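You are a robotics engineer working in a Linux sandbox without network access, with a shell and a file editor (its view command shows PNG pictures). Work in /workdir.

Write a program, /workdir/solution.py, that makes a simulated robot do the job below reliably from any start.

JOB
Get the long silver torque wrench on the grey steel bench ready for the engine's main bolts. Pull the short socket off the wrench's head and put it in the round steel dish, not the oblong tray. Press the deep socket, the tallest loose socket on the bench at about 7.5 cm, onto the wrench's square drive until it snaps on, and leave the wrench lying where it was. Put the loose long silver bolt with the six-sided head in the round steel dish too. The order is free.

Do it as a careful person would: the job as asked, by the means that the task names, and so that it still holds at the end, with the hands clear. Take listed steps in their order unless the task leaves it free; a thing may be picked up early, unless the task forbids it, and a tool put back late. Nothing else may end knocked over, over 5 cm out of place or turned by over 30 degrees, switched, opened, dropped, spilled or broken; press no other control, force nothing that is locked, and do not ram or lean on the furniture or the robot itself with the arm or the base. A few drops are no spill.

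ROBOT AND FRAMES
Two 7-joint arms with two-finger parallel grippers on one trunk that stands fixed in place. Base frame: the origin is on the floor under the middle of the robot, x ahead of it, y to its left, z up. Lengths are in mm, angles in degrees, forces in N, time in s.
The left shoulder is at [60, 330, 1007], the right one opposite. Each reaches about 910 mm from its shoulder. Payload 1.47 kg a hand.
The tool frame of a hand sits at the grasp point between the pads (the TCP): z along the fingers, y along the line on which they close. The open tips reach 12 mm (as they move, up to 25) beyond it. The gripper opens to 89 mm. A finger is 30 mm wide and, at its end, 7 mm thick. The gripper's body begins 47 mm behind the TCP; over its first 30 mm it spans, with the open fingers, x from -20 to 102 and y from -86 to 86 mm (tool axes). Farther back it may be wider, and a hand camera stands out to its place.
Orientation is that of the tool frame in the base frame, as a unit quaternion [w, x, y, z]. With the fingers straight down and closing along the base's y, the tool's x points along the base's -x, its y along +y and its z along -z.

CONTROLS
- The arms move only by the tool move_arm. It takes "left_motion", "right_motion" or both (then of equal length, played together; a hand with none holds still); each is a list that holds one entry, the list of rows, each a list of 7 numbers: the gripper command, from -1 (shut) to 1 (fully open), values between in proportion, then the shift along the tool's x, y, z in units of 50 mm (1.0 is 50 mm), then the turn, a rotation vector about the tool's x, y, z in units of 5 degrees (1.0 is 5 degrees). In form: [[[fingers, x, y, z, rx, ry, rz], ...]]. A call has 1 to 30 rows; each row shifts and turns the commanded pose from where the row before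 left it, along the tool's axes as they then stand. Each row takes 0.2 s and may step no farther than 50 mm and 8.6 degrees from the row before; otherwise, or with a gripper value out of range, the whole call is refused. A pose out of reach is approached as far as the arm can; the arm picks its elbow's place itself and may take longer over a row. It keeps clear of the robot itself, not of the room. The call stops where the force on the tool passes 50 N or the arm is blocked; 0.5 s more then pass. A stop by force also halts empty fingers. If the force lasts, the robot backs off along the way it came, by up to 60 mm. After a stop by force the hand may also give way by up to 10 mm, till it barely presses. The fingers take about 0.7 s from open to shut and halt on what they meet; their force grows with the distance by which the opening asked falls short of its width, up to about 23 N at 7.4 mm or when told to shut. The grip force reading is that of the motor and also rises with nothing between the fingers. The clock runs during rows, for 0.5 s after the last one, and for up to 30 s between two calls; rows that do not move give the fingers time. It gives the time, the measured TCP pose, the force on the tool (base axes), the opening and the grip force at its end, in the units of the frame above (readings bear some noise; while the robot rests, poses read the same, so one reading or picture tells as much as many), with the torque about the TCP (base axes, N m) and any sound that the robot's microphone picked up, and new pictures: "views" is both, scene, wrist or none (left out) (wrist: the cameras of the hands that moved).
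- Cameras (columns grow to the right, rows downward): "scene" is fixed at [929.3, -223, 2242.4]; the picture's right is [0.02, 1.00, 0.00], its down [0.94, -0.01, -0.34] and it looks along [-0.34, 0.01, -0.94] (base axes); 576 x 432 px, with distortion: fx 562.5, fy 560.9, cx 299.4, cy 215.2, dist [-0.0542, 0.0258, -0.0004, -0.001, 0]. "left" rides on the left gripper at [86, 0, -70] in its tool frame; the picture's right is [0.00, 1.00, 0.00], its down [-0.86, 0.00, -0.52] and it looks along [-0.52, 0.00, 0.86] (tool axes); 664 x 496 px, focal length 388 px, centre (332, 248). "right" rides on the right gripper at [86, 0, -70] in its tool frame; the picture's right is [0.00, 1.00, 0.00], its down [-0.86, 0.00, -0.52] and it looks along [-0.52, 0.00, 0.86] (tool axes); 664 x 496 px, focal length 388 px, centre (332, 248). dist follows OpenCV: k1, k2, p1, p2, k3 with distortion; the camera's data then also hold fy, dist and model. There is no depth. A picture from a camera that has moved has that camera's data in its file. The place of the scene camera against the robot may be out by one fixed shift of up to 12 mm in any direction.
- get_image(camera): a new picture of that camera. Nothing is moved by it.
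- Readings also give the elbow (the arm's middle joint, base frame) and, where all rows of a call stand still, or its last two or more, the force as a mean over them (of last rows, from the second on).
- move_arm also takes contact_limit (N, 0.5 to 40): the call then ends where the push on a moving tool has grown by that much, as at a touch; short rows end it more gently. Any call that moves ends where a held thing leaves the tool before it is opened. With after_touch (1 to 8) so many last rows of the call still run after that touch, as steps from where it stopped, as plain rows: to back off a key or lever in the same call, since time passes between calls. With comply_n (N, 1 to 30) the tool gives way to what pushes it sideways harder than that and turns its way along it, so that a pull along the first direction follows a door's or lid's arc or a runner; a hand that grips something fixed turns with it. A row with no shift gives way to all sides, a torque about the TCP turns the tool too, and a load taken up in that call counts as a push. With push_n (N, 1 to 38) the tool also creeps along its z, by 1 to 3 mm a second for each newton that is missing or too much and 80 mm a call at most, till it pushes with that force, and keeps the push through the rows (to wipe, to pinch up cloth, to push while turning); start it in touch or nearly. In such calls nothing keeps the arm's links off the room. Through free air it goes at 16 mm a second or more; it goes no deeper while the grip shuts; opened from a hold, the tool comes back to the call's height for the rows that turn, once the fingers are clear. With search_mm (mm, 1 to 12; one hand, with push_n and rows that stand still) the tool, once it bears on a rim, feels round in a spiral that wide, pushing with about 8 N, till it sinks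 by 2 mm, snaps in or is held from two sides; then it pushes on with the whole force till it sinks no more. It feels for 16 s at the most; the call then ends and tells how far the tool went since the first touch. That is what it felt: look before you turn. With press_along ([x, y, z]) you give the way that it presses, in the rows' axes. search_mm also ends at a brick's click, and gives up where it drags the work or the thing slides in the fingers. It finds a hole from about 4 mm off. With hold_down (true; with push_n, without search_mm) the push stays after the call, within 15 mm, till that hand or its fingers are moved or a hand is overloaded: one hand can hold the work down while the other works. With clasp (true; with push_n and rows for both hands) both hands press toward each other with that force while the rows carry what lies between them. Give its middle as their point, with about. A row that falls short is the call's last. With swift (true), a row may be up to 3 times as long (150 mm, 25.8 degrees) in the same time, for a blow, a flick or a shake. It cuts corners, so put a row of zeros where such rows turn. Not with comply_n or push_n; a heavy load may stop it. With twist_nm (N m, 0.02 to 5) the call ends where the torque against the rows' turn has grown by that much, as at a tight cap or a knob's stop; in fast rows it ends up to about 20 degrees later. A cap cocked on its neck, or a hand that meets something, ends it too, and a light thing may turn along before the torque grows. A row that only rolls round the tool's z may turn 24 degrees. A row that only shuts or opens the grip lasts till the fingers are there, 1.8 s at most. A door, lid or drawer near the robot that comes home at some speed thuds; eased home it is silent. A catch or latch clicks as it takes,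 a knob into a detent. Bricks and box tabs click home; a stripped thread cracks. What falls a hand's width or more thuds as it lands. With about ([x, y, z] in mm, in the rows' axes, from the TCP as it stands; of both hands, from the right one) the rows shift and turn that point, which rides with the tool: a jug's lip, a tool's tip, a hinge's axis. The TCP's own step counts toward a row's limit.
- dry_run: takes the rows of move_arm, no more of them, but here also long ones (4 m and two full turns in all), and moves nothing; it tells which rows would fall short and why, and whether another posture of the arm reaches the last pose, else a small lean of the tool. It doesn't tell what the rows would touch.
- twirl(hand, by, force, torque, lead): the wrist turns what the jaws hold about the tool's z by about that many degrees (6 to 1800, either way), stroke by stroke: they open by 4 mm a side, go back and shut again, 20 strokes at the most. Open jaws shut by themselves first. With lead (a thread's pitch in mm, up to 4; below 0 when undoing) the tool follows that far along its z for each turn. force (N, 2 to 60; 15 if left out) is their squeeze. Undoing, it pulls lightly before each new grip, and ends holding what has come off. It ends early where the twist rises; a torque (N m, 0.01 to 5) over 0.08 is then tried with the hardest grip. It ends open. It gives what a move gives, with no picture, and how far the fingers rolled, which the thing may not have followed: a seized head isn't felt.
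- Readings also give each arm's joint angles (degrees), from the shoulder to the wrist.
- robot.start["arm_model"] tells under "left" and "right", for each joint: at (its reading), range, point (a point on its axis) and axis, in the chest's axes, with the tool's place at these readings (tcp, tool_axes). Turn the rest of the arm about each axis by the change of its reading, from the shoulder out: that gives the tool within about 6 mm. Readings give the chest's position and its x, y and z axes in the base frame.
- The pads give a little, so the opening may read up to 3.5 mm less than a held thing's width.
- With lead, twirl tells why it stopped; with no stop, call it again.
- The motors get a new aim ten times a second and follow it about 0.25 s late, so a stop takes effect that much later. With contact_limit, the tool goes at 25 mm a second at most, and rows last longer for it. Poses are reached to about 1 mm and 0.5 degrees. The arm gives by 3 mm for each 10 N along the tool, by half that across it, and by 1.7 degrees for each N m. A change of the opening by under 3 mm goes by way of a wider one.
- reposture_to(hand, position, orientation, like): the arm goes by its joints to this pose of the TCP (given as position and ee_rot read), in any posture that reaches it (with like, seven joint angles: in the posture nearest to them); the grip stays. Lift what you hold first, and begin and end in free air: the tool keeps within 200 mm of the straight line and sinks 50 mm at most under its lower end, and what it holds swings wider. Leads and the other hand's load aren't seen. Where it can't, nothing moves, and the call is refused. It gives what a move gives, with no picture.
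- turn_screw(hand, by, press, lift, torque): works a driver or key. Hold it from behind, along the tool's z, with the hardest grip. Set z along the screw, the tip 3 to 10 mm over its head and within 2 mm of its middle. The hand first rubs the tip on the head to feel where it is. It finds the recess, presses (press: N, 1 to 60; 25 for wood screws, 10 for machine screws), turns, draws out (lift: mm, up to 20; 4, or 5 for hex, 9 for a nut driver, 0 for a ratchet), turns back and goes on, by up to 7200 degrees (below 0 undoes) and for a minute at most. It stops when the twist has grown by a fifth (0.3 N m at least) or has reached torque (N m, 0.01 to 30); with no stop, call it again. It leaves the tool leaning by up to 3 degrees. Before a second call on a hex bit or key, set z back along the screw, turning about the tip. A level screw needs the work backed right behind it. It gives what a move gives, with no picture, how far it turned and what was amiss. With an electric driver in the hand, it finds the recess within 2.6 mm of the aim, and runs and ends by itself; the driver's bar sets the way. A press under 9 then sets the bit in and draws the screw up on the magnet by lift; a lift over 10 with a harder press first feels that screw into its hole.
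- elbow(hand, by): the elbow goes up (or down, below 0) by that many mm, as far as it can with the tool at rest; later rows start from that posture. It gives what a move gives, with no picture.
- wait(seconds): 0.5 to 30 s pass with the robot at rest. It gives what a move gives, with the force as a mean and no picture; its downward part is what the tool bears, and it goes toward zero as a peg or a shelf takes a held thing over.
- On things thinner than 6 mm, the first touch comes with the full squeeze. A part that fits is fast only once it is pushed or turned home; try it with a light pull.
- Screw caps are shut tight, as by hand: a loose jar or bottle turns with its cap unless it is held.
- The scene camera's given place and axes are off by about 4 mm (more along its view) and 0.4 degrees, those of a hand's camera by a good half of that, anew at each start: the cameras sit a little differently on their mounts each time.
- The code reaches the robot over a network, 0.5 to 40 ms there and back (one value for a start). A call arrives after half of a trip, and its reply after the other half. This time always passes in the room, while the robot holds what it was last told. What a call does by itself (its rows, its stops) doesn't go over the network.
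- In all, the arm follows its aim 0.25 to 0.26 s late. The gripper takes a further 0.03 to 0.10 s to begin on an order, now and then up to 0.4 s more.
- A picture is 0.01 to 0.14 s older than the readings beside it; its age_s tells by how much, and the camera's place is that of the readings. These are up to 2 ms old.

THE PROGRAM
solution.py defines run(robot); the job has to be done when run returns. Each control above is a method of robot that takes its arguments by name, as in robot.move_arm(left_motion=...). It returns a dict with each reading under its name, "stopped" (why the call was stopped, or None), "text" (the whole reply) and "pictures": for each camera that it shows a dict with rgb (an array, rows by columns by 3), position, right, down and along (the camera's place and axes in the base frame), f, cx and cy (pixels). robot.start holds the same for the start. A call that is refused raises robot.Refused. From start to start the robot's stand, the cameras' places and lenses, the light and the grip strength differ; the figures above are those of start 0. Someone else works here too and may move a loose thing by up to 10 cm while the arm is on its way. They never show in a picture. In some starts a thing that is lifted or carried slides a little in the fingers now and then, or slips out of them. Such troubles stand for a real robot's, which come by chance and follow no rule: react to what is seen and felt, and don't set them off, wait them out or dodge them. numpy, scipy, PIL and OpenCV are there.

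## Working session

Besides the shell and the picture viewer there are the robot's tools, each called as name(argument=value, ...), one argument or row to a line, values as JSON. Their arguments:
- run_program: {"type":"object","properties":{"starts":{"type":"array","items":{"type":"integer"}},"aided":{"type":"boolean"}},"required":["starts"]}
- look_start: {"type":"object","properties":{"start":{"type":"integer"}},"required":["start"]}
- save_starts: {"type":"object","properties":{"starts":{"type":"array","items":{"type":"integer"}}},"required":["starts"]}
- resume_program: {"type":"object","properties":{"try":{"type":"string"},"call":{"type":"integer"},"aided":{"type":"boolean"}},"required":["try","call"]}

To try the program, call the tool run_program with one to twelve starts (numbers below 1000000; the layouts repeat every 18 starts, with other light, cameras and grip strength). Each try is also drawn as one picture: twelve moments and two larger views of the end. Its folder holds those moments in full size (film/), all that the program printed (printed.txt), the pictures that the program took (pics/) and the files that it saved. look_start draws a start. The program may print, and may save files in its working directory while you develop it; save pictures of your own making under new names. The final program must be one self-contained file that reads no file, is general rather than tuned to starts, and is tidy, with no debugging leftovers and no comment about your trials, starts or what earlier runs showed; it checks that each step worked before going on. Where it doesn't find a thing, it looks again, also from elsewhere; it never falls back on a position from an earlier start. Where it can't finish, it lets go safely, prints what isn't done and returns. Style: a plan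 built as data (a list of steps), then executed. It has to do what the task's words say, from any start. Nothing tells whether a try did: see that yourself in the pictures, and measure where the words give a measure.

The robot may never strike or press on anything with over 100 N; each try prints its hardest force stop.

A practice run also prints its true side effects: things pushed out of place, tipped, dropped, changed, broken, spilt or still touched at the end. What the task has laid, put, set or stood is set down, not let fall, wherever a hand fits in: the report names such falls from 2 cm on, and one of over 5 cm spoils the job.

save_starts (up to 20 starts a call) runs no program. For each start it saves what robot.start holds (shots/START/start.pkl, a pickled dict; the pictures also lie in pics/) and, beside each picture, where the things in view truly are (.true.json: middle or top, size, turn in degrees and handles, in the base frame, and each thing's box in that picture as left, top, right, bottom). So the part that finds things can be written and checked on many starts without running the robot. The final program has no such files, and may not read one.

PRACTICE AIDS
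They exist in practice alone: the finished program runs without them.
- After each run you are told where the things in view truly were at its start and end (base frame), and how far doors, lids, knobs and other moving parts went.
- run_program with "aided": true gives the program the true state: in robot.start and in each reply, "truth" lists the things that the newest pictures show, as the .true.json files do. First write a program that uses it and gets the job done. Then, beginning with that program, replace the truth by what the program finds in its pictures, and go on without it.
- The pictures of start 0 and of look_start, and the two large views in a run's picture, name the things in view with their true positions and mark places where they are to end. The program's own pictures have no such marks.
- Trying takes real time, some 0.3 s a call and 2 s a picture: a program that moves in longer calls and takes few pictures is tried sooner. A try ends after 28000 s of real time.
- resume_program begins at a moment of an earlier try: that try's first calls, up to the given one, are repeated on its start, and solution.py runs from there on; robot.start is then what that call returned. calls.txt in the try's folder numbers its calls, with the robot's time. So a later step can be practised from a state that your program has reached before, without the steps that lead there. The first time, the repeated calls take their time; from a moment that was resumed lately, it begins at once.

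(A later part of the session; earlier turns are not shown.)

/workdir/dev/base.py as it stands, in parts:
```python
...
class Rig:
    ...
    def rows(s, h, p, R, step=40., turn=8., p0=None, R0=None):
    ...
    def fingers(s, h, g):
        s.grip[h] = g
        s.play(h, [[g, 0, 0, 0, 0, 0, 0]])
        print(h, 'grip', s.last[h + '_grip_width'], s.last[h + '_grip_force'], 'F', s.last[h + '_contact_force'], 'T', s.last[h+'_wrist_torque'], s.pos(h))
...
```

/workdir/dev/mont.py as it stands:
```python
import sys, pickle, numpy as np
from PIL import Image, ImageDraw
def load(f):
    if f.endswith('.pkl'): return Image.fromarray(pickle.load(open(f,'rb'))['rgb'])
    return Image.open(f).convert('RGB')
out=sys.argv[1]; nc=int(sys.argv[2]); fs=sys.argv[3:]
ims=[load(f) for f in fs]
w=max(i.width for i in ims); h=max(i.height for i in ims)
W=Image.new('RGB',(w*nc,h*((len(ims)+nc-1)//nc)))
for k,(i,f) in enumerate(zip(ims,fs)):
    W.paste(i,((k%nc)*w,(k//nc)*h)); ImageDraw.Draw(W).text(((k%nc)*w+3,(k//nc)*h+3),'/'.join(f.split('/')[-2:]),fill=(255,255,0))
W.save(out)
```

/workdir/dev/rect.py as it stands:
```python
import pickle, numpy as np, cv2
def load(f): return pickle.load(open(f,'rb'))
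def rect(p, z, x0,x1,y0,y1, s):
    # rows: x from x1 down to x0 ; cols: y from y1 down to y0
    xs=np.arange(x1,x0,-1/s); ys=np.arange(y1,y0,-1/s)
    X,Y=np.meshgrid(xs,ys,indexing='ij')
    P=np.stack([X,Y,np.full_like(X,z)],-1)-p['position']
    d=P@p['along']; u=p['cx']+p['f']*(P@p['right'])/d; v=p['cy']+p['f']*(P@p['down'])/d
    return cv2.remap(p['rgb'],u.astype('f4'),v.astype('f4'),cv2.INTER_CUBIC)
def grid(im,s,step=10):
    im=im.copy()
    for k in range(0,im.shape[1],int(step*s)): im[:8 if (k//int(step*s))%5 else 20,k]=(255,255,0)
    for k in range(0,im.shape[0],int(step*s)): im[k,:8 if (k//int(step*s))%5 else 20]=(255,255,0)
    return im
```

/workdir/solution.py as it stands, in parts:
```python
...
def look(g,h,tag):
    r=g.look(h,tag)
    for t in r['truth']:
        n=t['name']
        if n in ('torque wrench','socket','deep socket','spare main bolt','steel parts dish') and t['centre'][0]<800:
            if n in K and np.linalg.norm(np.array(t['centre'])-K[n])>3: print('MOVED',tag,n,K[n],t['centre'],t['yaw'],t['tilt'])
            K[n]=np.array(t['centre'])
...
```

View /tmp/m.png

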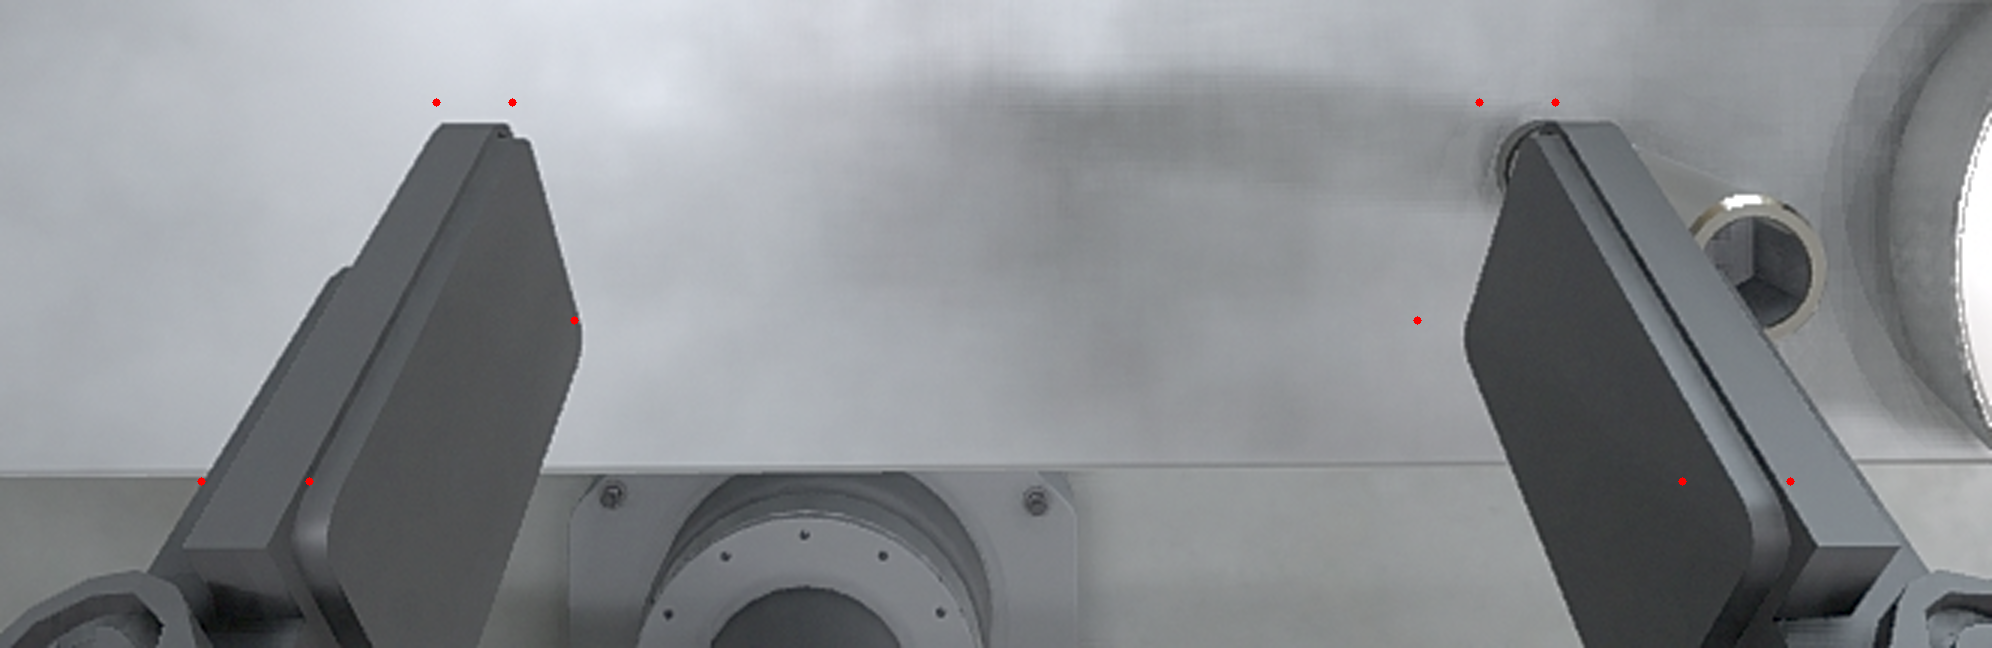

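```bash
cd /workdir; cat > dev/percept.py <<'E'
import itertools
import math
from dataclasses import dataclass

import cv2
import numpy as np
from scipy.spatial.transform import Rotation

UP = np.array([0.0, 0.0, 1.0])
CAMERA_PLACE = np.array([86.0, 0.0, -70.0])
CAMERA_TILT = 31.2
CAMERA_AXES = Rotation.from_euler("y", -CAMERA_TILT, degrees=True).apply([[0, 1, 0], [-1, 0, 0], [0, 0, 1]])

# ---------------------------------------------------------------- shapes
# An edge is a row of: a point, its direction, and a signed radius where it is the side of a round bar.

def line(a, b, radius=0.0, gap=3.0):
    a, b = np.array(a, float), np.array(b, float)
    length = np.linalg.norm(b - a)
    count = max(2, round(length / gap))
    return [[*(a + (b - a) * (i + 0.5) / count), *((b - a) / length), radius] for i in range(count)]


def bar(a, b, radius, gap=3.0):
    return line(a, b, radius, gap) + line(a, b, -radius, gap)


def mirrored(a, b, gap=3.0):
    return line(a, b, 0, gap) + line(np.multiply(a, [1, -1, 1]), np.multiply(b, [1, -1, 1]), 0, gap)


def ring(radius, height, count, first=0, last=360):
    angles = np.radians(first + (last - first) * (np.arange(count) + 0.5) / count)
    return [[radius * math.cos(a), radius * math.sin(a), height, -math.sin(a), math.cos(a), 0, 0] for a in angles]


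@dataclass(frozen=True, eq=False)
class Shape:
    name: str
    edges: np.ndarray
    level: float
    yaws: tuple = (0,)


def standing_socket(name, length):
    edges = ring(12.5, length, 40) + ring(9.0, length, 20) + bar([0, 0, 10], [0, 0, length], 12.5, length / 8)
    return Shape(name, np.array(edges), length)


def lying_socket(name, length):
    half = length / 2
    ends = [e for x in (-half, half) for e in line([x, -9, 14], [x, 9, 14], gap=2)]
    return Shape(name, np.array(bar([-half, 0, 12.5], [half, 0, 12.5], 12.5, 2) + ends), 12.5, tuple(range(0, 180, 5)))


SHORT, DEEP = 40.0, 75.0
SHORT_UP, DEEP_UP = standing_socket("short socket", SHORT), standing_socket("deep socket", DEEP)
SHORT_FLAT, DEEP_FLAT = lying_socket("short socket", SHORT), lying_socket("deep socket", DEEP)
DISH = Shape("dish", np.array(ring(74.5, 41, 120)), 41)
BOLT = Shape("bolt", np.array(
    bar([-44, 0, 5.5], [29, 0, 10], 5.4) + bar([33, 0, 10], [43, 0, 10.5], 8.2, 1.5)
    + line([-45, -4, 6], [-45, 4, 6], gap=1.5) + line([44, -7, 11], [44, 7, 11], gap=2)
    + mirrored([29.8, 6, 10], [29.8, 10, 10], gap=1)), 8, tuple(range(0, 360, 5)))
WRENCH = Shape("wrench", np.array(
    ring(19.2, 24, 40) + ring(21.5, 21, 24, 60, 300) + mirrored([16, 15.5, 22], [48, 10.4, 22])
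    + line([48.5, -9, 22], [48.5, 9, 22]) + bar([51, 0, 15], [68, 0, 15], 9.2)
    + bar([72, 0, 15], [200, 0, 15], 11, 8)), 20, tuple(range(0, 360, 4)))

def finger_shape(tip=11.5, half=14.5, inner=44.5, outer=52.5, top=15):
    e = np.array(mirrored([-11, inner, tip], [11, inner, tip], 1) + mirrored([-half, inner, 7], [-half, inner, -18], 1)
        + mirrored([top, outer, 10], [top, outer, -5], 1) + mirrored([top, inner + 3, tip], [top, outer - 1, tip], 0.5))
    return Shape("fingers", np.c_[(e[:, :3] - CAMERA_PLACE) @ CAMERA_AXES.T, e[:, 3:6] @ CAMERA_AXES.T, e[:, 6]], 0)
FINGERS = finger_shape()

# ---------------------------------------------------------------- pictures

def edge_field(rgb, blur):
    """Each pixel's edge strength (0 to 1) and doubled direction, which does not depend on the lighter side."""
    grey = cv2.GaussianBlur(np.log(rgb.astype(np.float32).mean(2) + 25), (0, 0), 0.7)
    slope = cv2.Sobel(grey, cv2.CV_32F, 1, 0, scale=1 / 8) + 1j * cv2.Sobel(grey, cv2.CV_32F, 0, 1, scale=1 / 8)
    size = np.abs(slope) + 1e-9
    field = (slope / size) ** 2 * size ** 2 / (size ** 2 + KNEE ** 2) 
    return cv2.GaussianBlur(np.dstack([field.real, field.imag]).astype(np.float32), (0, 0), blur)

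KNEE = 0.025

def sample(image, points):
    flat = points.astype(np.float32)
    return cv2.remap(image, flat, None, cv2.INTER_LINEAR, borderValue=0)


class View:
    """A hand camera's picture, with the fingers masked out."""

    def __init__(self, picture, opening=None, mount=np.zeros(4)):
        self.rgb, self.focus = picture["rgb"], picture["f"]
        self.middle = np.array([picture["cx"], picture["cy"]]) - 0.5
        axes = np.array([picture["right"], picture["down"], picture["along"]], float)
        self.axes = Rotation.from_euler("z", mount[3], degrees=True).as_matrix() @ axes
        self.place = np.array(picture["position"], float) - mount[:3] @ self.axes
        clear = np.ones(self.rgb.shape[:2], np.float32)
        for side in (-1, 1) if opening is not None else ():
            tip = 14 + 13 * math.sqrt(max(0.0, 1 - opening / 89))
            corners = [[x, side * (opening / 2 + y), z] for x in (-18, 18) for y, z in ((-2, tip), (10, tip), (-2, -45), (22, -40))]
            seen = (np.array(corners) - CAMERA_PLACE) @ CAMERA_AXES.T @ axes + picture["position"]
            cv2.fillConvexPoly(clear, cv2.convexHull(self.project(self.place + (seen - picture["position"]) @ axes.T @ self.axes + mount[:3] @ self.axes).astype(np.int32)), 0)
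        self.field = np.dstack([edge_field(self.rgb, 0.6) * clear[..., None], clear])

    def project(self, points):
        local = (points - self.place) @ self.axes.T
        return self.middle + self.focus * local[..., :2] / np.maximum(local[..., 2:], 1)

    def edges(self, shape, poses):
        """Where the shape's edges fall in the picture, and their directions, for each pose (x, y, z, yaw)."""
        turn = Rotation.from_euler("z", poses[:, 3:4], degrees=True).as_matrix().transpose(0, 2, 1)
        points, along = shape.edges[:, :3] @ turn + poses[:, None, :3], shape.edges[:, 3:6] @ turn
        aside = np.cross(along, points - self.place)
        points = points + aside * (shape.edges[:, 6] / (np.linalg.norm(aside, axis=2) + 1e-9))[..., None]
        pixels = self.project(points)
        return pixels, self.project(points + along) - pixels

    def match(self, shape, poses):
        """The shares of the shape's edges that are matched and that are in view, for each pose."""
        pixels, ways = self.edges(shape, poses)
        found = sample(self.field, pixels)
        angle = 2 * np.arctan2(ways[..., 1], ways[..., 0])
        return -(found[..., 0] * np.cos(angle) + found[..., 1] * np.sin(angle)).mean(1), found[..., 2].mean(1)


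def rate(shape, poses, views, least=0.8):
    matched, seen = np.sum([view.match(shape, poses) for view in views], axis=0)
    return matched / np.maximum(seen, least)


def refine(shape, pose, views, steps, rounds=5):
    """The best pose near the given one and its rating; a step of zero keeps that coordinate."""
    pose, steps = np.array(pose, float), np.array(steps, float)
    grid = np.array(list(itertools.product(*[(0, -1, 1, -2, 2) if s else (0,) for s in steps])))
    for _ in range(rounds):
        poses = pose + grid * steps
        ratings = rate(shape, poses, views)
        pose, steps = poses[ratings.argmax()], steps / 2
    return pose, float(ratings.max())


def camera_mount(picture):
    """How the camera sits off its given place (shift and roll), from where it shows the open fingers."""
    own = dict(picture, position=np.zeros(3), right=[1, 0, 0], down=[0, 1, 0], along=[0, 0, 1])
    views = [View(own)]
    shifts = np.array(list(itertools.product(np.arange(-8, 8.1, 0.5), np.arange(-8, 8.1, 0.5), np.arange(-8, 8.1, 1), [0])))
    start = shifts[np.concatenate([rate(FINGERS, part, views) for part in np.array_split(shifts, 16)]).argmax()]
    return refine(FINGERS, start, views, [0.4, 0.4, 0.8, 0.3])
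E
cat > dev/t_fing.py <<'E'
import sys, glob, time; sys.path.insert(0,'dev')
from rect import load
from percept import *
import percept
np.set_printoptions(suppress=True,precision=2,linewidth=150)
for d in sorted(glob.glob('runs/010_*')):
  for pat in ('v06','v07','v01','v15','v16','v04'):
    p=load(glob.glob(d+'/'+pat+'*.pkl')[0]); t=time.time()
    m,s=camera_mount(p); print(d[9:],pat,m,round(s,2),round(time.time()-t,2))
E
python3 dev/t_fing.py
```

```text
start12 v06 [-1.68 -0.27 -2.35  0.13] 0.93 1.93
start12 v07 [-1.72 -0.28 -2.3   0.11] 0.9 1.88
start12 v01 [-1.7  -0.27 -2.4   0.15] 0.86 2.02
start12 v15 [ 0.62  4.13 -0.8  -0.13] 0.91 1.86
start12 v16 [ 0.65  4.13 -0.8  -0.13] 0.86 1.59
start12 v04 [ 0.6   4.13 -0.75 -0.13] 0.91 1.79
start15 v06 [0.1  1.02 1.45 0.15] 0.91 1.56
start15 v07 [0.03 1.12 1.45 0.07] 0.89 1.57
start15 v01 [0.03 1.15 1.4  0.09] 0.82 2.01
start15 v15 [-1.72 -1.23  0.   -0.13] 0.93 1.82
start15 v16 [-1.72 -1.23  0.   -0.13] 0.87 1.49
start15 v04 [-1.72 -1.23  0.05 -0.13] 0.94 1.4
start2 v06 [-1.65  2.42 -2.4   0.36] 0.93 1.72
start2 v07 [-1.68  2.5  -2.45  0.36] 0.89 1.45
start2 v01 [-1.73  2.32 -2.3   0.3 ] 0.88 1.94
start2 v15 [-1.77  1.23 -0.75 -0.04] 0.94 1.39
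start2 v16 [-1.75  1.25 -0.8  -0.02] 0.88 1.55
start2 v04 [-1.8   1.27 -0.7  -0.04] 0.95 1.62
start3 v06 [ 2.73  0.95 -3.05 -0.09] 0.91 1.75
start3 v07 [ 2.7   0.93 -2.95 -0.06] 0.9 1.55
start3 v01 [ 2.78  0.95 -3.05 -0.04] 0.88 1.59
start3 v15 [ 3.38  0.3  -1.3  -0.04] 0.94 1.51
start3 v16 [ 3.38  0.3  -1.3  -0.04] 0.94 1.47
start3 v04 [ 3.4   0.33 -1.3   0.  ] 0.94 1.47
start5 v06 [-0.2  -1.73 -0.9   0.06] 0.95 1.7
start5 v07 [-0.2  -1.7  -0.85  0.07] 0.94 1.65
start5 v01 [-0.17 -1.68 -0.9   0.11] 0.9 1.95
start5 v15 [-0.77  1.75 -0.35 -0.17] 0.93 1.7
start5 v16 [-0.75  1.8  -0.45 -0.15] 0.88 1.55
start5 v04 [-0.75  1.8  -0.4  -0.15] 0.94 1.78
start6 v06 [-3.35  1.82 -4.55  0.26] 0.93 1.95
start6 v07 [-3.45  1.77 -4.4   0.17] 0.94 1.84
start6 v01 [-3.4   1.8  -4.45  0.21] 0.91 1.93
start6 v15 [-0.97 -0.3  -1.    0.15] 0.96 1.77
start6 v16 [-0.85 -0.3  -1.2   0.19] 0.94 1.92
start6 v04 [-1.05 -0.25 -1.    0.11] 0.96 1.93
start8 v06 [ 0.13  0.15 -4.4  -0.11] 0.94 2.08
start8 v07 [ 0.23  0.3  -4.45  0.  ] 0.89 1.88
start8 v01 [ 0.15  0.18 -4.35 -0.09] 0.87 2.13
start8 v15 [ 1.52 -0.23 -0.6  -0.15] 0.94 2.06
start8 v16 [ 1.5  -0.25 -0.6  -0.19] 0.89 2.05
start8 v04 [ 1.5  -0.22 -0.6  -0.15] 0.94 1.84
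start9 v06 [-0.7  -1.02 -4.45 -0.3 ] 0.94 2.27
start9 v07 [-0.72 -1.02 -4.4  -0.32] 0.89 1.92
start9 v01 [-0.7  -1.03 -4.45 -0.3 ] 0.73 2.22
start9 v15 [-0.45  2.33 -0.7   0.  ] 0.88 1.96
start9 v16 [-0.53  2.28 -0.6  -0.04] 0.89 2.08
start9 v04 [-0.53  2.3  -0.55 -0.04] 0.92 1.94
```

```bash
cd /workdir; cat >> dev/percept.py <<'E'


CELL = 1.5

def plan_field(views, corner, size, height):
    """The views' mean edge field on a level plane, as a map with x along the rows."""
    cells = np.dstack([*np.meshgrid(np.arange(size[0]), np.arange(size[1]), indexing="ij")])
    points = np.dstack([corner + cells * CELL, np.full(size, height)])
    total, seen = 0, 0
    for view in views:
        found = sample(view.field, view.project(points))
        total = total + (found[..., 0] - 1j * found[..., 1]) * complex(*view.axes[0, :2]) ** 2
        seen = seen + found[..., 2]
    return (total / np.maximum(seen, 1)).astype(np.complex64)


def candidates(shape, views, middle, reach, base, count=8):
    """Rough poses where the shape's level edges fit best, within reach (x, y) of the middle."""
    flat = shape.edges[np.abs(shape.edges[:, 5]) < 0.5]
    spots = flat[:, 0] + 1j * flat[:, 1] + 1j * (flat[:, 3] + 1j * flat[:, 4]) * flat[:, 6]
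    margin = int(np.abs(spots).max() / CELL) + 2
    size = [scipy.fft.next_fast_len(int(2 * r / CELL) + 2 * margin) for r in reach]
    corner = np.array(middle[:2]) - np.array(size) * CELL / 2
    spectrum = scipy.fft.fft2(plan_field(views, corner, size, base + shape.level))
    best, best_yaw = np.full(size, -np.inf), np.zeros(size)
    for yaw in shape.yaws:
        turn = np.exp(1j * math.radians(yaw))
        stamp = np.zeros(size, np.complex64)
        cells = spots * turn / CELL
        np.add.at(stamp, (np.round(cells.real).astype(int), np.round(cells.imag).astype(int)), -((flat[:, 3] + 1j * flat[:, 4]) * turn) ** 2)
        fit = scipy.fft.ifft2(spectrum * np.conj(scipy.fft.fft2(stamp))).real
        best_yaw[fit > best] = yaw
        best = np.maximum(best, fit)
    peaks = np.argwhere(best == scipy.ndimage.maximum_filter(best, 9))
    peaks = peaks[np.all((peaks >= margin) & (peaks < np.array(size) - margin), axis=1)]
    peaks = peaks[np.argsort(-best[tuple(peaks.T)])[:count]]
    return [np.array([*(corner + peak * CELL), base, best_yaw[tuple(peak)]]) for peak in peaks]


def search(shape, views, middle, reach, base, count=8):
    steps = [1, 1, 1.5 if len(views) > 1 else 0, 1.5 if len(shape.yaws) > 1 else 0]
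    return sorted((refine(shape, pose, views, steps, 4) for pose in candidates(shape, views, middle, reach, base, count)), key=lambda found: -found[1])
E
sed -i 's/^import numpy as np/import numpy as np\nimport scipy.fft\nimport scipy.ndimage/' dev/percept.py
cat > dev/t_find.py <<'E'
import sys, glob, time, pickle, os; sys.path.insert(0,'dev')
from rect import load
from percept import *
np.set_printoptions(suppress=True,precision=1,linewidth=170)
def L(d,k): return load(glob.glob(d+'/v%02d*.pkl'%k)[0])
def tr(d):
    T={}
    for k in (1,4):
        for t in L(d,k)['truth']:
            if t['centre'][0]<800: T[t['name']]=np.array(t['centre'])
    return T
E={}
for d in sorted(glob.glob('runs/010_*')):
    M={'right':camera_mount(L(d,6))[0],'left':camera_mount(L(d,15))[0]}; T=tr(d)
    def V(ks,h,cal=1): return [View(L(d,k),L(d,k)['width'],M[h]*cal) for k in ks]
    print(d)
    for sh,n,base,ks,h,mid,kc in ((WRENCH,'socket',800,(0,1,2),'right',(680,-300),(6,7)),(SHORT_UP,'socket',825,(0,1,2),'right',(680,-300),(6,7)),(DEEP_UP,'deep socket',800,(0,1,2),'right',(680,-300),(9,10)),(DISH,'steel parts dish',800,(0,1,2),'right',(680,-300),(12,13)),(BOLT,'spare main bolt',800,(3,4,5),'left',(680,300),(15,16))):
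        t=time.time(); r=search(sh,V(ks,h),mid,(250,400),base); t=time.time()-t
        ref=np.r_[T[n][:2],base,0]
        oth=[x for x in r if np.linalg.norm(x[0][:2]-ref[:2])>12]
        c=search(sh,V(kc,h),r[0][0],(30,30),base,2)[0]; c0=search(sh,V(kc,h,0),r[0][0],(30,30),base,2)[0]
        print('  %-12s'%sh.name,r[0][0]-ref,'%.2f'%r[0][1],'next',oth[0][0]-ref,'%.2f'%oth[0][1],'t%.1f'%t,'| close',c[0]-ref,'%.2f'%c[1],'uncal',c0[0]-ref)
        E.setdefault(sh.name,[]).append(np.r_[(r[0][0]-ref)[:3],(c[0]-ref)[:3],(c0[0]-ref)[:3]])
for k,v in E.items(): print(k,np.mean(v,0),np.std(v,0))
E
python3 dev/t_find.py
```

```text
runs/010_start12
  wrench       [ -0.1  -0.6  -2.4 269.9] 0.66 next [ -4.2 -32.   -4.7 271.4] 0.43 t6.7 | close [ -0.1   0.   -2.6 269.9] 0.67 uncal [  0.2   1.5  -0.6 269.7]
  short socket [-0.4 -0.5 -2.8  0. ] 0.66 next [-89.9 -79.4   5.1   0. ] 0.64 t0.7 | close [-0.2 -0.4 -1.9  0. ] 0.69 uncal [0.1 1.2 0.4 0. ]
  deep socket  [ 0.1  0.6 -4.9  0. ] 0.65 next [88.  76.8 -5.6  0. ] 0.51 t0.7 | close [-0.2 -0.2 -1.7  0. ] 0.69 uncal [-0.1  1.4  0.9  0. ]
  dish         [ 0.2 -1.2 -1.5  0. ] 0.66 next [16.9 -1.   1.7  0. ] 0.39 t0.9 | close [-0.5 -0.4 -2.4  0. ] 0.77 uncal [0.8 1.6 2.1 0. ]
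  bolt         [ -0.2  -2.8   1.5 270.2] 0.77 next [218.9 140.6   5.2 101.7] 0.55 t3.3 | close [  0.   -2.4   0.9 270.8] 0.80 uncal [ -4.1  -2.9   1.9 270.9]
runs/010_start15
  wrench       [  0.4   0.6   0.8 269.9] 0.66 next [ -2.4 -31.2  -5.6 271. ] 0.38 t6.7 | close [  0.8   0.9   0.4 269.5] 0.65 uncal [ -0.5   0.4  -2.4 269.5]
  short socket [ 1.1  1.1 -3.   0. ] 0.63 next [-89.6 -77.6   2.8   0. ] 0.60 t0.7 | close [ 0.6  0.1 -2.8  0. ] 0.70 uncal [-0.4  0.  -4.1  0. ]
  deep socket  [ 0.6  1.  -1.5  0. ] 0.64 next [89.1 78.8 -5.6  0. ] 0.50 t0.7 | close [ 1.  -0.1 -3.4  0. ] 0.67 uncal [-0.1 -0.2 -4.9  0. ]
  dish         [ 0.8  1.4 -1.7  0. ] 0.65 next [16.2  1.1 -5.6  0. ] 0.38 t1.0 | close [ 1.2  0.2 -3.2  0. ] 0.72 uncal [ 0.5  0.9 -1.9  0. ]
  bolt         [  0.8   0.4   2.1 270.9] 0.73 next [220.  146.2   5.6 100.8] 0.54 t3.3 | close [  0.1  -1.2   1.5 270.6] 0.80 uncal [  1.5   0.2   0.6 270.8]
runs/010_start2
  wrench       [  0.2   0.8  -0.6 269.9] 0.69 next [ -3.2 -31.2  -5.6 271.6] 0.40 t6.7 | close [  0.8   0.2   1.1 269.5] 0.66 uncal [ -1.8   2.   -0.8 269.5]
  short socket [-89.1 -78.5   5.6   0. ] 0.67 next [-89.1 -78.5   5.6   0. ] 0.67 t0.7 | close [-90.4 -81.8   0.8   0. ] 0.57 uncal [-92.9 -79.8   3.9   0. ]
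  deep socket  [ 0.6  0.4 -1.3  0. ] 0.72 next [89.  77.8 -5.6  0. ] 0.55 t0.6 | close [ 0.9  0.1 -2.2  0. ] 0.70 uncal [-1.8  1.5  0.4  0. ]
  dish         [ 1.1  0.5 -1.1  0. ] 0.64 next [15.5  1.2 -3.6  0. ] 0.38 t1.0 | close [ 2.1 -0.1 -0.2  0. ] 0.75 uncal [-0.9  1.8  0.9  0. ]
  bolt         [ -0.5  -0.2   1.7 270.8] 0.76 next [218.2 145.    5.6 100.8] 0.56 t3.5 | close [ -0.4  -0.8   1.5 270.8] 0.85 uncal [ -1.5   1.    2.1 270.8]
runs/010_start3
  wrench       [  1.5   1.2  -0.8 269.5] 0.66 next [   4.4 -311.    -3.4   91.6] 0.42 t6.9 | close [  0.4   1.4   3.8 269.3] 0.65 uncal [ -0.5  -1.8   1.1 269.9]
  short socket [ 1.1  1.  -0.9  0. ] 0.62 next [-89.6 -78.8   0.8   0. ] 0.51 t0.7 | close [ 0.5  0.6 -2.6  0. ] 0.70 uncal [-0.5 -2.   0.6  0. ]
  deep socket  [ 1.2  0.8 -3.   0. ] 0.56 next [89.8 80.4 -5.6  0. ] 0.53 t0.7 | close [ 0.8  0.6 -2.1  0. ] 0.69 uncal [ 0.  -2.2  0.4  0. ]
  dish         [ 1.1  1.4 -1.7  0. ] 0.66 next [17.4  6.8  2.8  0. ] 0.41 t1.0 | close [ 2.   0.5 -0.2  0. ] 0.76 uncal [ 1.1 -2.2  2.8  0. ]
  bolt         [  0.5  -1.1   4.5 270.6] 0.74 next [ 252.8 -152.2    0.4  271.1] 0.55 t3.4 | close [ -0.1  -0.8   1.3 270.8] 0.82 uncal [ -0.4  -4.1   2.6 270.8]
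runs/010_start5
  wrench       [  1.4   0.9  -3.  269.9] 0.68 next [ -2.8 -30.1  -4.5 271.4] 0.44 t6.4 | close [  1.1   0.4  -1.7 269.7] 0.66 uncal [  2.8   0.5  -0.8 269.7]
  short socket [-89.  -78.8   5.6   0. ] 0.67 next [-89.  -78.8   5.6   0. ] 0.67 t0.7 | close [-90.1 -82.1   0.    0. ] 0.63 uncal [-88.1 -81.2   3.6   0. ]
  deep socket  [ 1.2 -0.2 -1.5  0. ] 0.69 next [89.1 78.2 -5.6  0. ] 0.55 t0.7 | close [ 0.5 -0.9 -0.2  0. ] 0.72 uncal [ 2.1 -0.6  0.8  0. ]
  dish         [ 1.5 -0.5 -0.8  0. ] 0.70 next [16.6 -0.8 -5.6  0. ] 0.39 t0.9 | close [ 1.8 -0.6 -3.6  0. ] 0.75 uncal [ 3.8 -0.5 -1.7  0. ]
  bolt         [  0.   -0.2   4.9 270.4] 0.77 next [224.  143.4  -3.9 103.2] 0.54 t3.5 | close [ -0.1  -0.6   2.6 270.8] 0.84 uncal [ -1.9   0.2   2.8 270.9]
runs/010_start6
  wrench       [ -0.2   1.6  -2.2 269.7] 0.66 next [   3.8 -312.    -5.6   91.6] 0.43 t6.8 | close [  0.2   1.1  -3.6 269.7] 0.66 uncal [ -1.8   4.4   0.9 269.5]
  short socket [ 0.1  0.9 -1.9  0. ] 0.65 next [-89.4 -80.6   4.9   0. ] 0.51 t0.6 | close [ 0.2  0.5 -3.   0. ] 0.75 uncal [-1.8  3.8  1.5  0. ]
  deep socket  [ 0.5  0.6 -2.4  0. ] 0.53 next [88.9 79.8 -5.6  0. ] 0.49 t0.6 | close [ 0.1  0.8 -1.9  0. ] 0.71 uncal [-1.6  4.   2.4  0. ]
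  dish         [ 0.4  1.1 -0.8  0. ] 0.66 next [14.9  5.4 -5.6  0. ] 0.37 t0.9 | close [ 0.6  0.5 -1.3  0. ] 0.76 uncal [-1.4  3.6  2.6  0. ]
  bolt         [ -0.5  -0.8   2.1 270.8] 0.77 next [224.2 141.9  -4.1 100.8] 0.54 t3.4 | close [ -0.5  -1.1   1.5 270.6] 0.84 uncal [ -0.2  -0.2   2.6 270.6]
runs/010_start8
  wrench       [ -0.6   1.2   0.8 269.5] 0.66 next [  -9.4 -377.1   -3.    87.2] 0.38 t7.4 | close [ -0.8   0.6  -3.  269.5] 0.66 uncal [ -1.2   0.4   3.4 269.7]
  short socket [-0.4  1.1 -2.1  0. ] 0.64 next [-90.9 -77.4   3.9   0. ] 0.64 t0.8 | close [-1.   0.1 -1.3  0. ] 0.70 uncal [-1.1  0.1  3.2  0. ]
  deep socket  [-1.   1.2 -2.1  0. ] 0.66 next [87.9 79.2 -5.6  0. ] 0.51 t0.7 | close [-0.4  0.1 -2.6  0. ] 0.66 uncal [-0.4  0.   1.3  0. ]
  dish         [-0.6  1.6 -1.9  0. ] 0.66 next [14.2  3.2 -3.   0. ] 0.37 t1.1 | close [ 0.4  0.6 -0.2  0. ] 0.75 uncal [0.2 0.6 4.1 0. ]
  bolt         [  1.6  -1.1   1.5 270.6] 0.74 next [ 255.5 -154.5   -1.9  271.4] 0.59 t3.4 | close [  0.8  -1.5   1.1 270.8] 0.82 uncal [  1.   -2.9   1.9 270.9]
runs/010_start9
  wrench       [  0.6   0.2   0.8 269.5] 0.65 next [ -30.  -286.5   -3.    80.8] 0.35 t6.9 | close [  0.4   0.6  -1.1 269.5] 0.65 uncal [  1.2   1.6   3.4 269.9]
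  short socket [ 0.1  0.4 -1.1  0. ] 0.63 next [-89.9 -77.4   3.8   0. ] 0.63 t0.7 | close [ 0.6  0.2 -4.9  0. ] 0.73 uncal [1.2 1.1 0.8 0. ]
  deep socket  [ 0.1  0.4 -2.4  0. ] 0.64 next [88.6 78.8 -5.6  0. ] 0.56 t0.7 | close [-0.1  0.  -2.2  0. ] 0.75 uncal [1.  1.  2.1 0. ]
  dish         [1.  2.  0.6 0. ] 0.58 next [17.6 -3.6 -4.5  0. ] 0.37 t0.9 | close [1.5 0.1 0.2 0. ] 0.74 uncal [ 4.6 -0.1 -2.8  0. ]
  bolt         [ -0.5  -2.5   2.1 270.6] 0.76 next [ 244.8 -155.6    1.9  272.9] 0.47 t2.8 | close [ -0.2  -2.    3.2 270.8] 0.80 uncal [ -2.5  -1.6   3.4 270.8]
wrench [ 0.4  0.8 -0.8  0.3  0.7 -0.8 -0.2  1.1  0.5] [0.7 0.7 1.5 0.5 0.4 2.3 1.5 1.6 1.9]
short socket [-22.  -19.2  -0.1 -22.5 -20.3  -2.  -22.9 -19.6   1.2] [38.7 34.3  3.4 39.1 35.6  1.7 39.  35.2  2.4]
deep socket [ 0.4  0.6 -2.4  0.3  0.  -2.  -0.1  0.6  0.4] [0.7 0.4 1.1 0.5 0.5 0.9 1.2 1.7 2.1]
dish [ 0.7  0.8 -1.1  1.1  0.1 -1.4  1.1  0.7  0.8] [0.6 1.1 0.7 0.8 0.4 1.4 2.  1.6 2.4]
bolt [ 0.1 -1.   2.5 -0.1 -1.3  1.7 -1.  -1.3  2.2] [0.7 1.  1.3 0.4 0.6 0.7 1.7 1.7 0.8]
```

```bash
cd /workdir; head -c 1500 runs/009_start0/calls.txt; ls runs/009_start0/pics | head; cat runs/009_start0/pics/*.json | head -c 600; echo; sed -n '/^def run/,$p' runs/008_start0/solution.py; cat runs/008_start0/printed.txt | cut -c1-330 | head -60
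```

```text
1 3.2 s reposture_to
2 4.1 s move_arm
3 7.1 s move_arm
4 8.4 s move_arm
5 10.6 s move_arm
6 13.9 s reposture_to
7 16.4 s reposture_to
8 17.3 s move_arm
9 18.8 s move_arm
10 18.8 s get_image
11 20.5 s move_arm
12 22.2 s move_arm
13 24.6 s move_arm
14 24.6 s get_image
15 24.7 s get_image
16 25.8 s move_arm
17 27.3 s move_arm
18 28.8 s move_arm
19 30.4 s move_arm
20 31.7 s move_arm
21 31.7 s get_image
22 32.4 s move_arm
23 33.7 s move_arm
24 34.6 s move_arm
25 35.8 s move_arm
26 36.7 s move_arm
27 37.9 s move_arm
28 37.9 s get_image
29 40.4 s move_arm
30 41.7 s move_arm
31 42.6 s move_arm
32 44.1 s move_arm
33 47.5 s move_arm
34 47.5 s get_image
35 49.2 s move_arm
36 49.2 s get_image
37 50.1 s move_arm
38 52.1 s move_arm
39 53.2 s move_arm
40 53.2 s get_image
41 54.9 s move_arm
42 57.6 s move_arm
43 58.5 s move_arm
44 60.7 s move_arm
45 61.6 s move_arm
46 61.6 s get_image
47 62.8 s move_arm
48 64.3 s move_arm
49 64.3 s get_image
50 67.7 s move_arm
51 67.7 s get_image
52 69.0 s move_arm
53 70.3 s move_arm
54 71.6 s move_arm
057_right.json
057_right.png
060_right.json
060_right.png
063_right.json
063_right.png
{"position": [725.5, -139.4, 980.5], "right": [0.7026, -0.7116, -0.0003], "down": [-0.6094, -0.6018, 0.5161], "along": [-0.3674, -0.3623, -0.8566], "f": 387.9, "cx": 332.0, "cy": 248.0, "age_s": 0.033}{"position": [725.5, -137.8, 955.2], "right": [0.7086, -0.7056, -0.0002], "down": [-0.6039, -0.6066, 0.5171], "along": [-0.3649, -0.3664, -0.8559], "f": 387.9, "cx": 332.0, "cy": 248.0, "age_s": 0.041}{"position": [725.6, -139.2, 954.5], "right": [0.7069, -0.7073, -0.002], "down": [-0.6058, -0.6069, 0.5144], "along": [-0.3651, -0.3625, -0.8576], "f": 387.9, "cx": 332.0, "cy": 248.0, "age_s": 0.04
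def run(robot):
    g = Rig(robot)
    T = truth(robot.start)
    s = np.array(T['torque wrench']['centre'])+[0,153,27]
    d = s+[-90,-80,-8]
    g.last = robot.reposture_to(hand='right', position=[480,-330,1100], orientation=R_to_quat(down(180)), like=[0,0,0,90,0,90,0])
    sync(g,'right')
    g.go('right', [560, -350, 1050], down(90))
    g.fingers('right', -1)
    g.go('right', [s[0], s[1]-130, 870], down(90), still=2)
    az = np.degrees(np.arctan2(s[1]-330, s[0]-60))
    R = down(az+180, 44)
    tcp = np.array([s[0], s[1], 851.]) - 6*R[:,2]
    g.last = robot.reposture_to(hand='left', position=[480,200,1100], orientation=R_to_quat(down(160)), like=[20,0,0,90,0,90,0])
    g.last = robot.reposture_to(hand='left', position=list(map(float,tcp+[-50,50,130])), orientation=R_to_quat(R), like=[4,60,58,80,-95,32,48]); print(g.last['left_joint angles'])
    sync(g,'left')
    g.grip['left']=0.1
    g.go('left', tcp+[0,0,60], R, still=2)
    g.look('left','above')
    g.go('right', [s[0], s[1]-130, 840], contact_limit=4)
    g.last = robot.move_arm(right_motion=[[[-1,0,0,0,0,0,0]]*6], push_n=28, hold_down=True)
    g.go('left', tcp, R, step=15, still=2)
    g.look('left','pre'); g.look('scene')
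    g.fingers('left', -1)
    for z in [5,10,15,18,20,22,24,26,28,30,33,36,40]:
        g.go('left', tcp+[0,0,z], step=4, still=3); print('   mean', g.last.get('left_mean force'), 'right F', g.last['right_contact_force'], g.pos('right'))
        if g.pos('left')[2] > tcp[2]+12 or g.last['stopped']: break
    show(g.look('left', 'pulled'))
    if g.pos('left')[2] < tcp[2]+12: return
    g.go('left', tcp+[0,0,30])
    g.go('left', tcp+[-40,120,30])
    g.go('left', tcp+[-40,120,-15])
    g.go('left', tcp+[-40,120,-35], contact_limit=3)
    g.fingers('left', 0.1)
    g.go('left', tcp+[-40,120,60])
    show(g.look('left','set'))
    g.go('left', [450, 250, 1050], down(160, 15))
    g.cmd['right']=(g.pos('right'), g.rot('right'))
    g.go('right', [s[0], s[1]-150, 990])
    sync(g,'right')
    g.fingers('right', 1)
    R = down(180, 31.2)
    def over(p, h, R):
        return np.array([p[0], p[1], p[2]+h]) - R@[86,0,-70]
    g.go('right', over([660,s[1],837],200,R), R, still=2); r=g.look('right','drive'); show(r)
    w = truth(r)['torque wrench']; s[:2] = np.array(w['centre'][:2])+[0,153]
    R = down(180)
    g.grip['right']=0.1
    g.go('right', [570,d[1],920], R, still=2); g.look('right','deep2')
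    sync(g,'right')
    g.go('right', [570,d[1],860], R, step=15, still=2)
    g.fingers('right', -1); g.look('right','deepheld')
    g.go('right', [570,d[1],910], R, step=15, still=2)
    g.go('right', [s[0],s[1],910], R, step=15, still=2); show(g.look('right','overdrive'))
    g.go('right', [s[0],s[1],902], R, step=15, still=2)
    g.go('right', [s[0],s[1],870], R, contact_limit=4)
    show(g.look('right','touch'))
    g.last = robot.move_arm(right_motion=[[[-1,0,0,0,0,0,0]]*6], push_n=25, search_mm=4); print(g.last['text'])
    show(g.look('right','pressed'))
    g.cmd['right']=(g.pos('right'), g.rot('right'))
    p=g.pos('right')
    for z in (0,3,6,9,12): g.go('right', p+[0,0,z], still=3)
    g.go('right', p+[0,0,3], still=3)
    g.fingers('right', 0.1)
    g.go('right', p+[0,0,70], still=3)
    show(g.look('right','end'))
right go [ 560. -350. 1050.] at [ 560.7 -349.3 1049.7] rot err 0.26 F [-1.3, 0.3, 0.0] T [-0.01, 0.03, 0.04] w 88.8 [-2.8, 4.3, 0.5, 98.2, 0.1, 77.6, 87.7] t 7.1 []
right grip 0.1 14.4 F [0.5, 0.7, -0.1] T [0.01, 0.0, 0.03] [ 560.7 -349.2 1049.9]
right go [ 660. -330.  870.] at [ 660.8 -328.4  867.2] rot err 0.26 F [-0.5, 0.0, 0.3] T [-0.02, 0.03, -0.01] w 0.1 [-0.5, 30.6, 0.7, 91.8, -0.3, 57.7, 90.3] t 10.6 []
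[-10.4, 49.5, 68.6, 92.6, -80.0, 35.6, 46.1]
left go [ 656.9 -197.2  915.3] at [ 658.9 -195.2  914.6] rot err 0.23 F [-0.5, -0.3, 0.1] T [0.0, 0.01, -0.01] w 48.4 [4.5, 63.6, 59.6, 73.0, -82.9, 34.1, 41.6] t 18.7 []
STOP stopped in row 1 (right hand): the force on the tool changed by as much as was asked; the commanded pose now lies on the row's line, as far along as the tool got
right go [ 660. -330.  840.] at [ 660.3 -328.3  850.1] rot err 0.11 F [0.5, 0.2, -0.3] T [0.01, -0.05, 0.01] w 0.1 [-0.3, 31.8, 0.6, 92.9, -0.2, 55.4, 90.3] t 20.4 ["stopped in row 1 (right hand): the force on the tool changed by as much as was asked; the commanded pose now lies on the row's line, as far along as the tool got"]
left go [ 656.9 -197.2  855.3] at [ 658.4 -193.7  855.4] rot err 0.22 F [0.0, -0.1, -0.4] T [0.02, -0.02, -0.01] w 48.4 [6.5, 67.4, 54.1, 72.3, -87.8, 28.7, 46.4] t 24.5 []
left grip 25.6 23.0 F [-1.0, -2.8, 0.2] T [-0.04, -0.02, -0.06] [ 657.5 -195.2  855.6]
left go [ 656.9 -197.2  860.3] at [ 659.1 -195.   855.6] rot err 0.32 F [0.3, -0.9, -9.8] T [-0.06, 0.01, -0.25] w 25.6 [6.6, 67.6, 54.2, 72.0, -87.3, 28.6, 45.6] t 27.2 []
   mean [-0.11, -1.92, -7.71] right F [-8.3, 0.6, 26.7] [ 663.5 -328.3  849.9]
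left go [ 656.9 -197.2  865.3] at [ 659.5 -195.   855.7] rot err 0.38 F [3.2, -2.9, -14.9] T [-0.11, 0.02, -0.23] w 25.6 [6.7, 67.6, 54.3, 71.8, -86.8, 28.9, 45.2] t 28.7 []
   mean [2.11, -2.73, -16.52] right F [-7.3, 0.8, 26.7] [ 663.8 -328.3  850. ]
left go [ 656.9 -197.2  870.3] at [ 659.8 -194.6  855.9] rot err 0.52 F [3.3, -4.9, -20.2] T [-0.08, 0.07, -0.13] w 25.6 [6.7, 67.5, 54.3, 71.8, -86.4, 29.4, 44.8] t 30.2 []
   mean [3.26, -4.72, -20.11] right F [-9.0, 0.0, 26.1] [ 664.1 -327.6  850.1]
left go [ 656.9 -197.2  873.3] at [ 659.5 -194.3  872.9] rot err 0.28 F [-1.1, -1.4, -0.1] T [0.0, 0.0, 0.01] w 25.6 [6.2, 66.0, 55.0, 72.5, -85.9, 29.7, 45.0] t 31.7 ['heard: pop']
   mean [-0.11, 0.16, -0.62] right F [-8.7, 1.0, 28.5] [ 664.3 -327.6  850. ]
    torque wrench [664.0, -352.0, 818.0] -91.0 0
    spare main bolt [569.0, 262.0, 808.0] 0.0 86
    socket [665.0, -199.0, 861.0] -90.0 0
    deep socket [570.0, -280.0, 837.0] -90.0 0
left go [ 656.9 -197.2  885.3] at [ 659.1 -195.3  884.3] rot err 0.28 F [0.1, 0.8, -0.1] T [-0.03, -0.02, -0.01] w 25.6 [6.0, 65.1, 55.7, 72.6, -84.6, 30.6, 44.0] t 32.5 []
left go [616.9 -77.2 885.3] at [617.2 -75.6 884.1] rot err 0.16 F [-0.5, -0.5, -1.0] T [-0.02, 0.01, -0.02] w 25.6 [-16.2, 50.3, 57.6, 101.9, -93.2, 20.6, 56.1] t 33.9 []
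left go [616.9 -77.2 840.3] at [618.5 -74.9 838.1] rot err 0.28 F [0.8, -0.2, -0.9] T [0.01, 0.02, 0.02] w 25.6 [-13.1, 54.4, 53.0, 99.7, -103.0, 18.6, 63.8] t 34.8 []
STOP stopped in row 1 (left hand): the force on the tool changed by as much as was asked; the commanded pose now lies on the row's line, as far along as the tool got
left go [616.9 -77.2 820.3] at [618.8 -74.7 831.6] rot err 0.30 F [1.0, 0.7, -0.3] T [-0.04, -0.03, -0.02] w 25.6 [-12.7, 55.1, 52.4, 99.3, -104.6, 18.4, 65.1] t 36.1 ["stopped in row 1 (left hand): the force on the tool changed by as much as was asked; the commanded pose now lies on the row's line, as far along as the tool got"
left grip 49.0 0.1 F [-0.2, -0.2, -1.2] T [0.01, -0.01, 0.0] [617.9 -75.2 830.8]
left go [616.9 -77.2 915.3] at [615.5 -77.9 915.5] rot err 0.06 F [0.3, -0.5, -0.2] T [0.03, 0.03, 0.03] w 49.0 [-16.9, 46.3, 59.0, 102.7, -86.0, 20.8, 51.7] t 38.1 []
    torque wrench [664.0, -352.0, 818.0] -91.0 0
    spare main bolt [569.0, 262.0, 808.0] 0.0 86
    socket [624.0, -79.0, 820.0] -90.0 0
    deep socket [570.0, -280.0, 837.0] -90.0 0
left go [ 450.  250. 1050.] at [ 449.6  248.9 1051.8] rot err 0.20 F [0.2, -0.3, 0.5] T [0.0, 0.01, -0.01] w 49.0 [-97.8, 51.5, 130.1, 130.0, -43.4, 76.0, 27.1] t 41.0 []
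right go [ 660. -350.  990.] at [ 658.4 -350.4  967.6] rot err 1.09 F [-0.1, 0.0, -0.3] T [-0.01, 0.0, 0.04] w 0.1 [-1.5, 25.5, -0.6, 82.8, 0.4, 71.8, 87.5] t 42.3 []
right grip 88.8 0.0 F [-0.1, -1.3, -0.1] T [0.01, 0.02, 0.01] [ 658.8 -350.2  968.5]
right go [ 622.7 -200.   932.6] at [ 622.9 -200.8  934.4] rot err 0.16 F [-0.6, 0.4, 0.1] T [-0.01, 0.04, -0.01] w 88.8 [4.5, 7.2, 8.5, 126.0, -25.9, 18.0, 35.4] t 47.9 []
    torque wrench [664.0, -352.0, 818.0] -91.0 0
    spare main bolt [569.0, 262.0, 808.0] 0.0 86
    deep socket [570.0, -280.0, 837.0] -90.0 0
    socket [624.0, -79.0, 820.0] -90.0 0
right go [ 570. -280.  920.] at [ 570.9 -279.2  921.4] rot err 0.46 F [-0.5, 0.3, -0.1] T [0.02, -0.01, 0.01] w 48.9 [-3.7, 10.9, 10.0, 111.5, -2.2, 57.8, 7.7] t 49.6 []
right go [ 570. -280.  860.] at [ 568.9 -281.2  859.2] rot err 0.23 F [-0.2, 0.4, -0.4] T [-0.03, -0.02, -0.01] w 48.9 [-3.5, 15.3, 9.5, 116.6, -3.4, 48.1, 7.9] t 52.5 []
right grip 25.2 23.1 F [-0.4, 1.3, -0.7] T [0.04, 0.03, 0.03] [ 568.7 -281.   859.2]
right go [ 570. -280.  910.] at [ 569.9 -281.5  908.1] rot err 0.23 F [0.0, 0.0, -0.7] T [0.0, -0.02, 0.03] w 25.2 [-3.7, 11.4, 9.7, 113.1, -2.3, 55.5, 7.1] t 55.1 []
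right go [ 664. -199.  910.] at [ 662.8 -200.1  908.4] rot err 0.23 F [-0.5, -0.6, -0.9] T [-0.01, 0.01, -0.01] w 25.2 [4.1, 31.7, 10.6, 83.8, -6.2, 64.9, 15.8] t 57.9 []
    torque wrench [664.0, -352.0, 818.0] -91.0 0
    spare main bolt [569.0, 262.0, 808.0] 0.0 86
    deep socket [664.0, -200.0, 886.0] -90.0 0
    socket [624.0, -79.0, 820.0] -90.0 0
right go [ 664. -199.  902.] at [ 662.3 -199.8  900.7] rot err 0.23 F [0.0, 0.1, -0.9] T [-0.01, -0.02, 0.02] w 25.2 [4.2, 31.9, 10.6, 84.7, -6.3, 63.8, 15.9] t 59.0 []
STOP stopped in row 1 (right hand): the force on the tool changed by as much as was asked; the commanded pose now lies on the row's line, as far along as the tool got
right go [ 664. -199.  870.] at [ 662.4 -199.3  896. ] rot err 0.23 F [-0.3, 0.9, 0.9] T [0.0, -0.01, 0.03] w 25.2 [4.2, 32.2, 10.5, 85.1, -6.3, 63.1, 15.9] t 60.2 ["stopped in row 1 (right hand): the force on the tool changed by as much as was asked; the commanded pose now lies on the row's line, as far along as the tool got"]
    torque wrench [664.0, -352.0, 818.0] -91.0 0
    spare main bolt [569.0, 262.0, 808.0] 0.0 86
    deep socket [664.0, -199.0, 874.0] -90.0 0
    socket [624.0, -79.0, 820.0] -90.0 0
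clock: 65.2
left_position: [450.7, 247.8, 1052.0]
left_ee_rot: [0.023, 0.977, -0.173, 0.126]
left_contact_force: [0.4, 0.4, -0.1]
```

```bash
cd /workdir; cat > dev/t_fing2.py <<'E'
import sys, glob, time; sys.path.insert(0,'dev')
from rect import load
from percept import *
np.set_printoptions(suppress=True,precision=2,linewidth=150)
V=[];M=[]
for d in sorted(glob.glob('runs/010_*')):
  for pat in ('v06','v15'):
    p=load(glob.glob(d+'/'+pat+'*.pkl')[0]); M.append(camera_mount(p)[0])
    V.append(View(dict(p, position=np.zeros(3), right=[1, 0, 0], down=[0, 1, 0], along=[0, 0, 1])))
print(np.mean(M,0),np.mean(M[::2],0),np.mean(M[1::2],0))
for kw in (dict(),dict(inner=45,outer=53),dict(inner=45,outer=53.4),dict(inner=45.2,outer=53.2,tip=11),dict(inner=44.5,outer=52.5,tip=10),dict(inner=44.5,outer=52.5,tip=10,half=14),dict(inner=44.5,outer=52.5,tip=10,half=15),dict(inner=44.5,outer=52,tip=10),dict(inner=44.5,outer=53,tip=10),dict(inner=45,outer=53,tip=10.5)):
    F=finger_shape(**kw)
    r=[refine(F,m,[v],[.6,.6,1,.2]) for v,m in zip(V,M)]
    print(kw,np.mean([x[0] for x in r],0),'%.3f'%np.mean([x[1] for x in r]))
E
python3 dev/t_fing2.py
```

```text
[-0.3   0.71 -1.63 -0.  ] [-0.58  0.42 -2.58  0.06] [-0.02  1.   -0.69 -0.06]
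{} [-0.3   0.71 -1.63 -0.01] 0.929
{'inner': 45, 'outer': 53} [-0.3   0.96 -0.42 -0.02] 0.936
{'inner': 45, 'outer': 53.4} [-0.3   1.09 -0.13  0.  ] 0.908
{'inner': 45.2, 'outer': 53.2, 'tip': 11} [-0.3   0.79  0.48 -0.02] 0.934
{'inner': 44.5, 'outer': 52.5, 'tip': 10} [-0.3  -0.06 -0.36 -0.  ] 0.930
{'inner': 44.5, 'outer': 52.5, 'tip': 10, 'half': 14} [-0.29  0.03 -0.22 -0.02] 0.932
{'inner': 44.5, 'outer': 52.5, 'tip': 10, 'half': 15} [-0.28 -0.15 -0.51  0.02] 0.894
{'inner': 44.5, 'outer': 52, 'tip': 10} [-0.28 -0.26 -0.69 -0.01] 0.933
{'inner': 44.5, 'outer': 53, 'tip': 10} [-0.31  0.13  0.01  0.  ] 0.853
{'inner': 45, 'outer': 53, 'tip': 10.5} [-0.3   0.44  0.43 -0.02] 0.937
```

```bash
cd /workdir; ls runs/008_start0/*.pkl runs/009_start0/*.pkl | tr '\n' ' '; python3 dev/mont.py /tmp/m.png 3 runs/008_start0/v00* runs/008_start0/*drive* runs/008_start0/*deepheld* runs/008_start0/*touch* runs/008_start0/*pressed*
```

```text
runs/008_start0/v00_left_above.pkl runs/008_start0/v01_left_pre.pkl runs/008_start0/v02_scene_.pkl runs/008_start0/v03_left_pulled.pkl runs/008_start0/v04_left_set.pkl runs/008_start0/v05_right_drive.pkl runs/008_start0/v06_right_deep2.pkl runs/008_start0/v07_right_deepheld.pkl runs/008_start0/v08_right_overdrive.pkl runs/008_start0/v09_right_touch.pkl runs/008_start0/v10_right_pressed.pkl runs/008_start0/v11_right_end.pkl runs/009_start0/v00_right_over.pkl runs/009_start0/v01_right_touch.pkl runs/009_start0/v02_right_pressed.pkl 
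```

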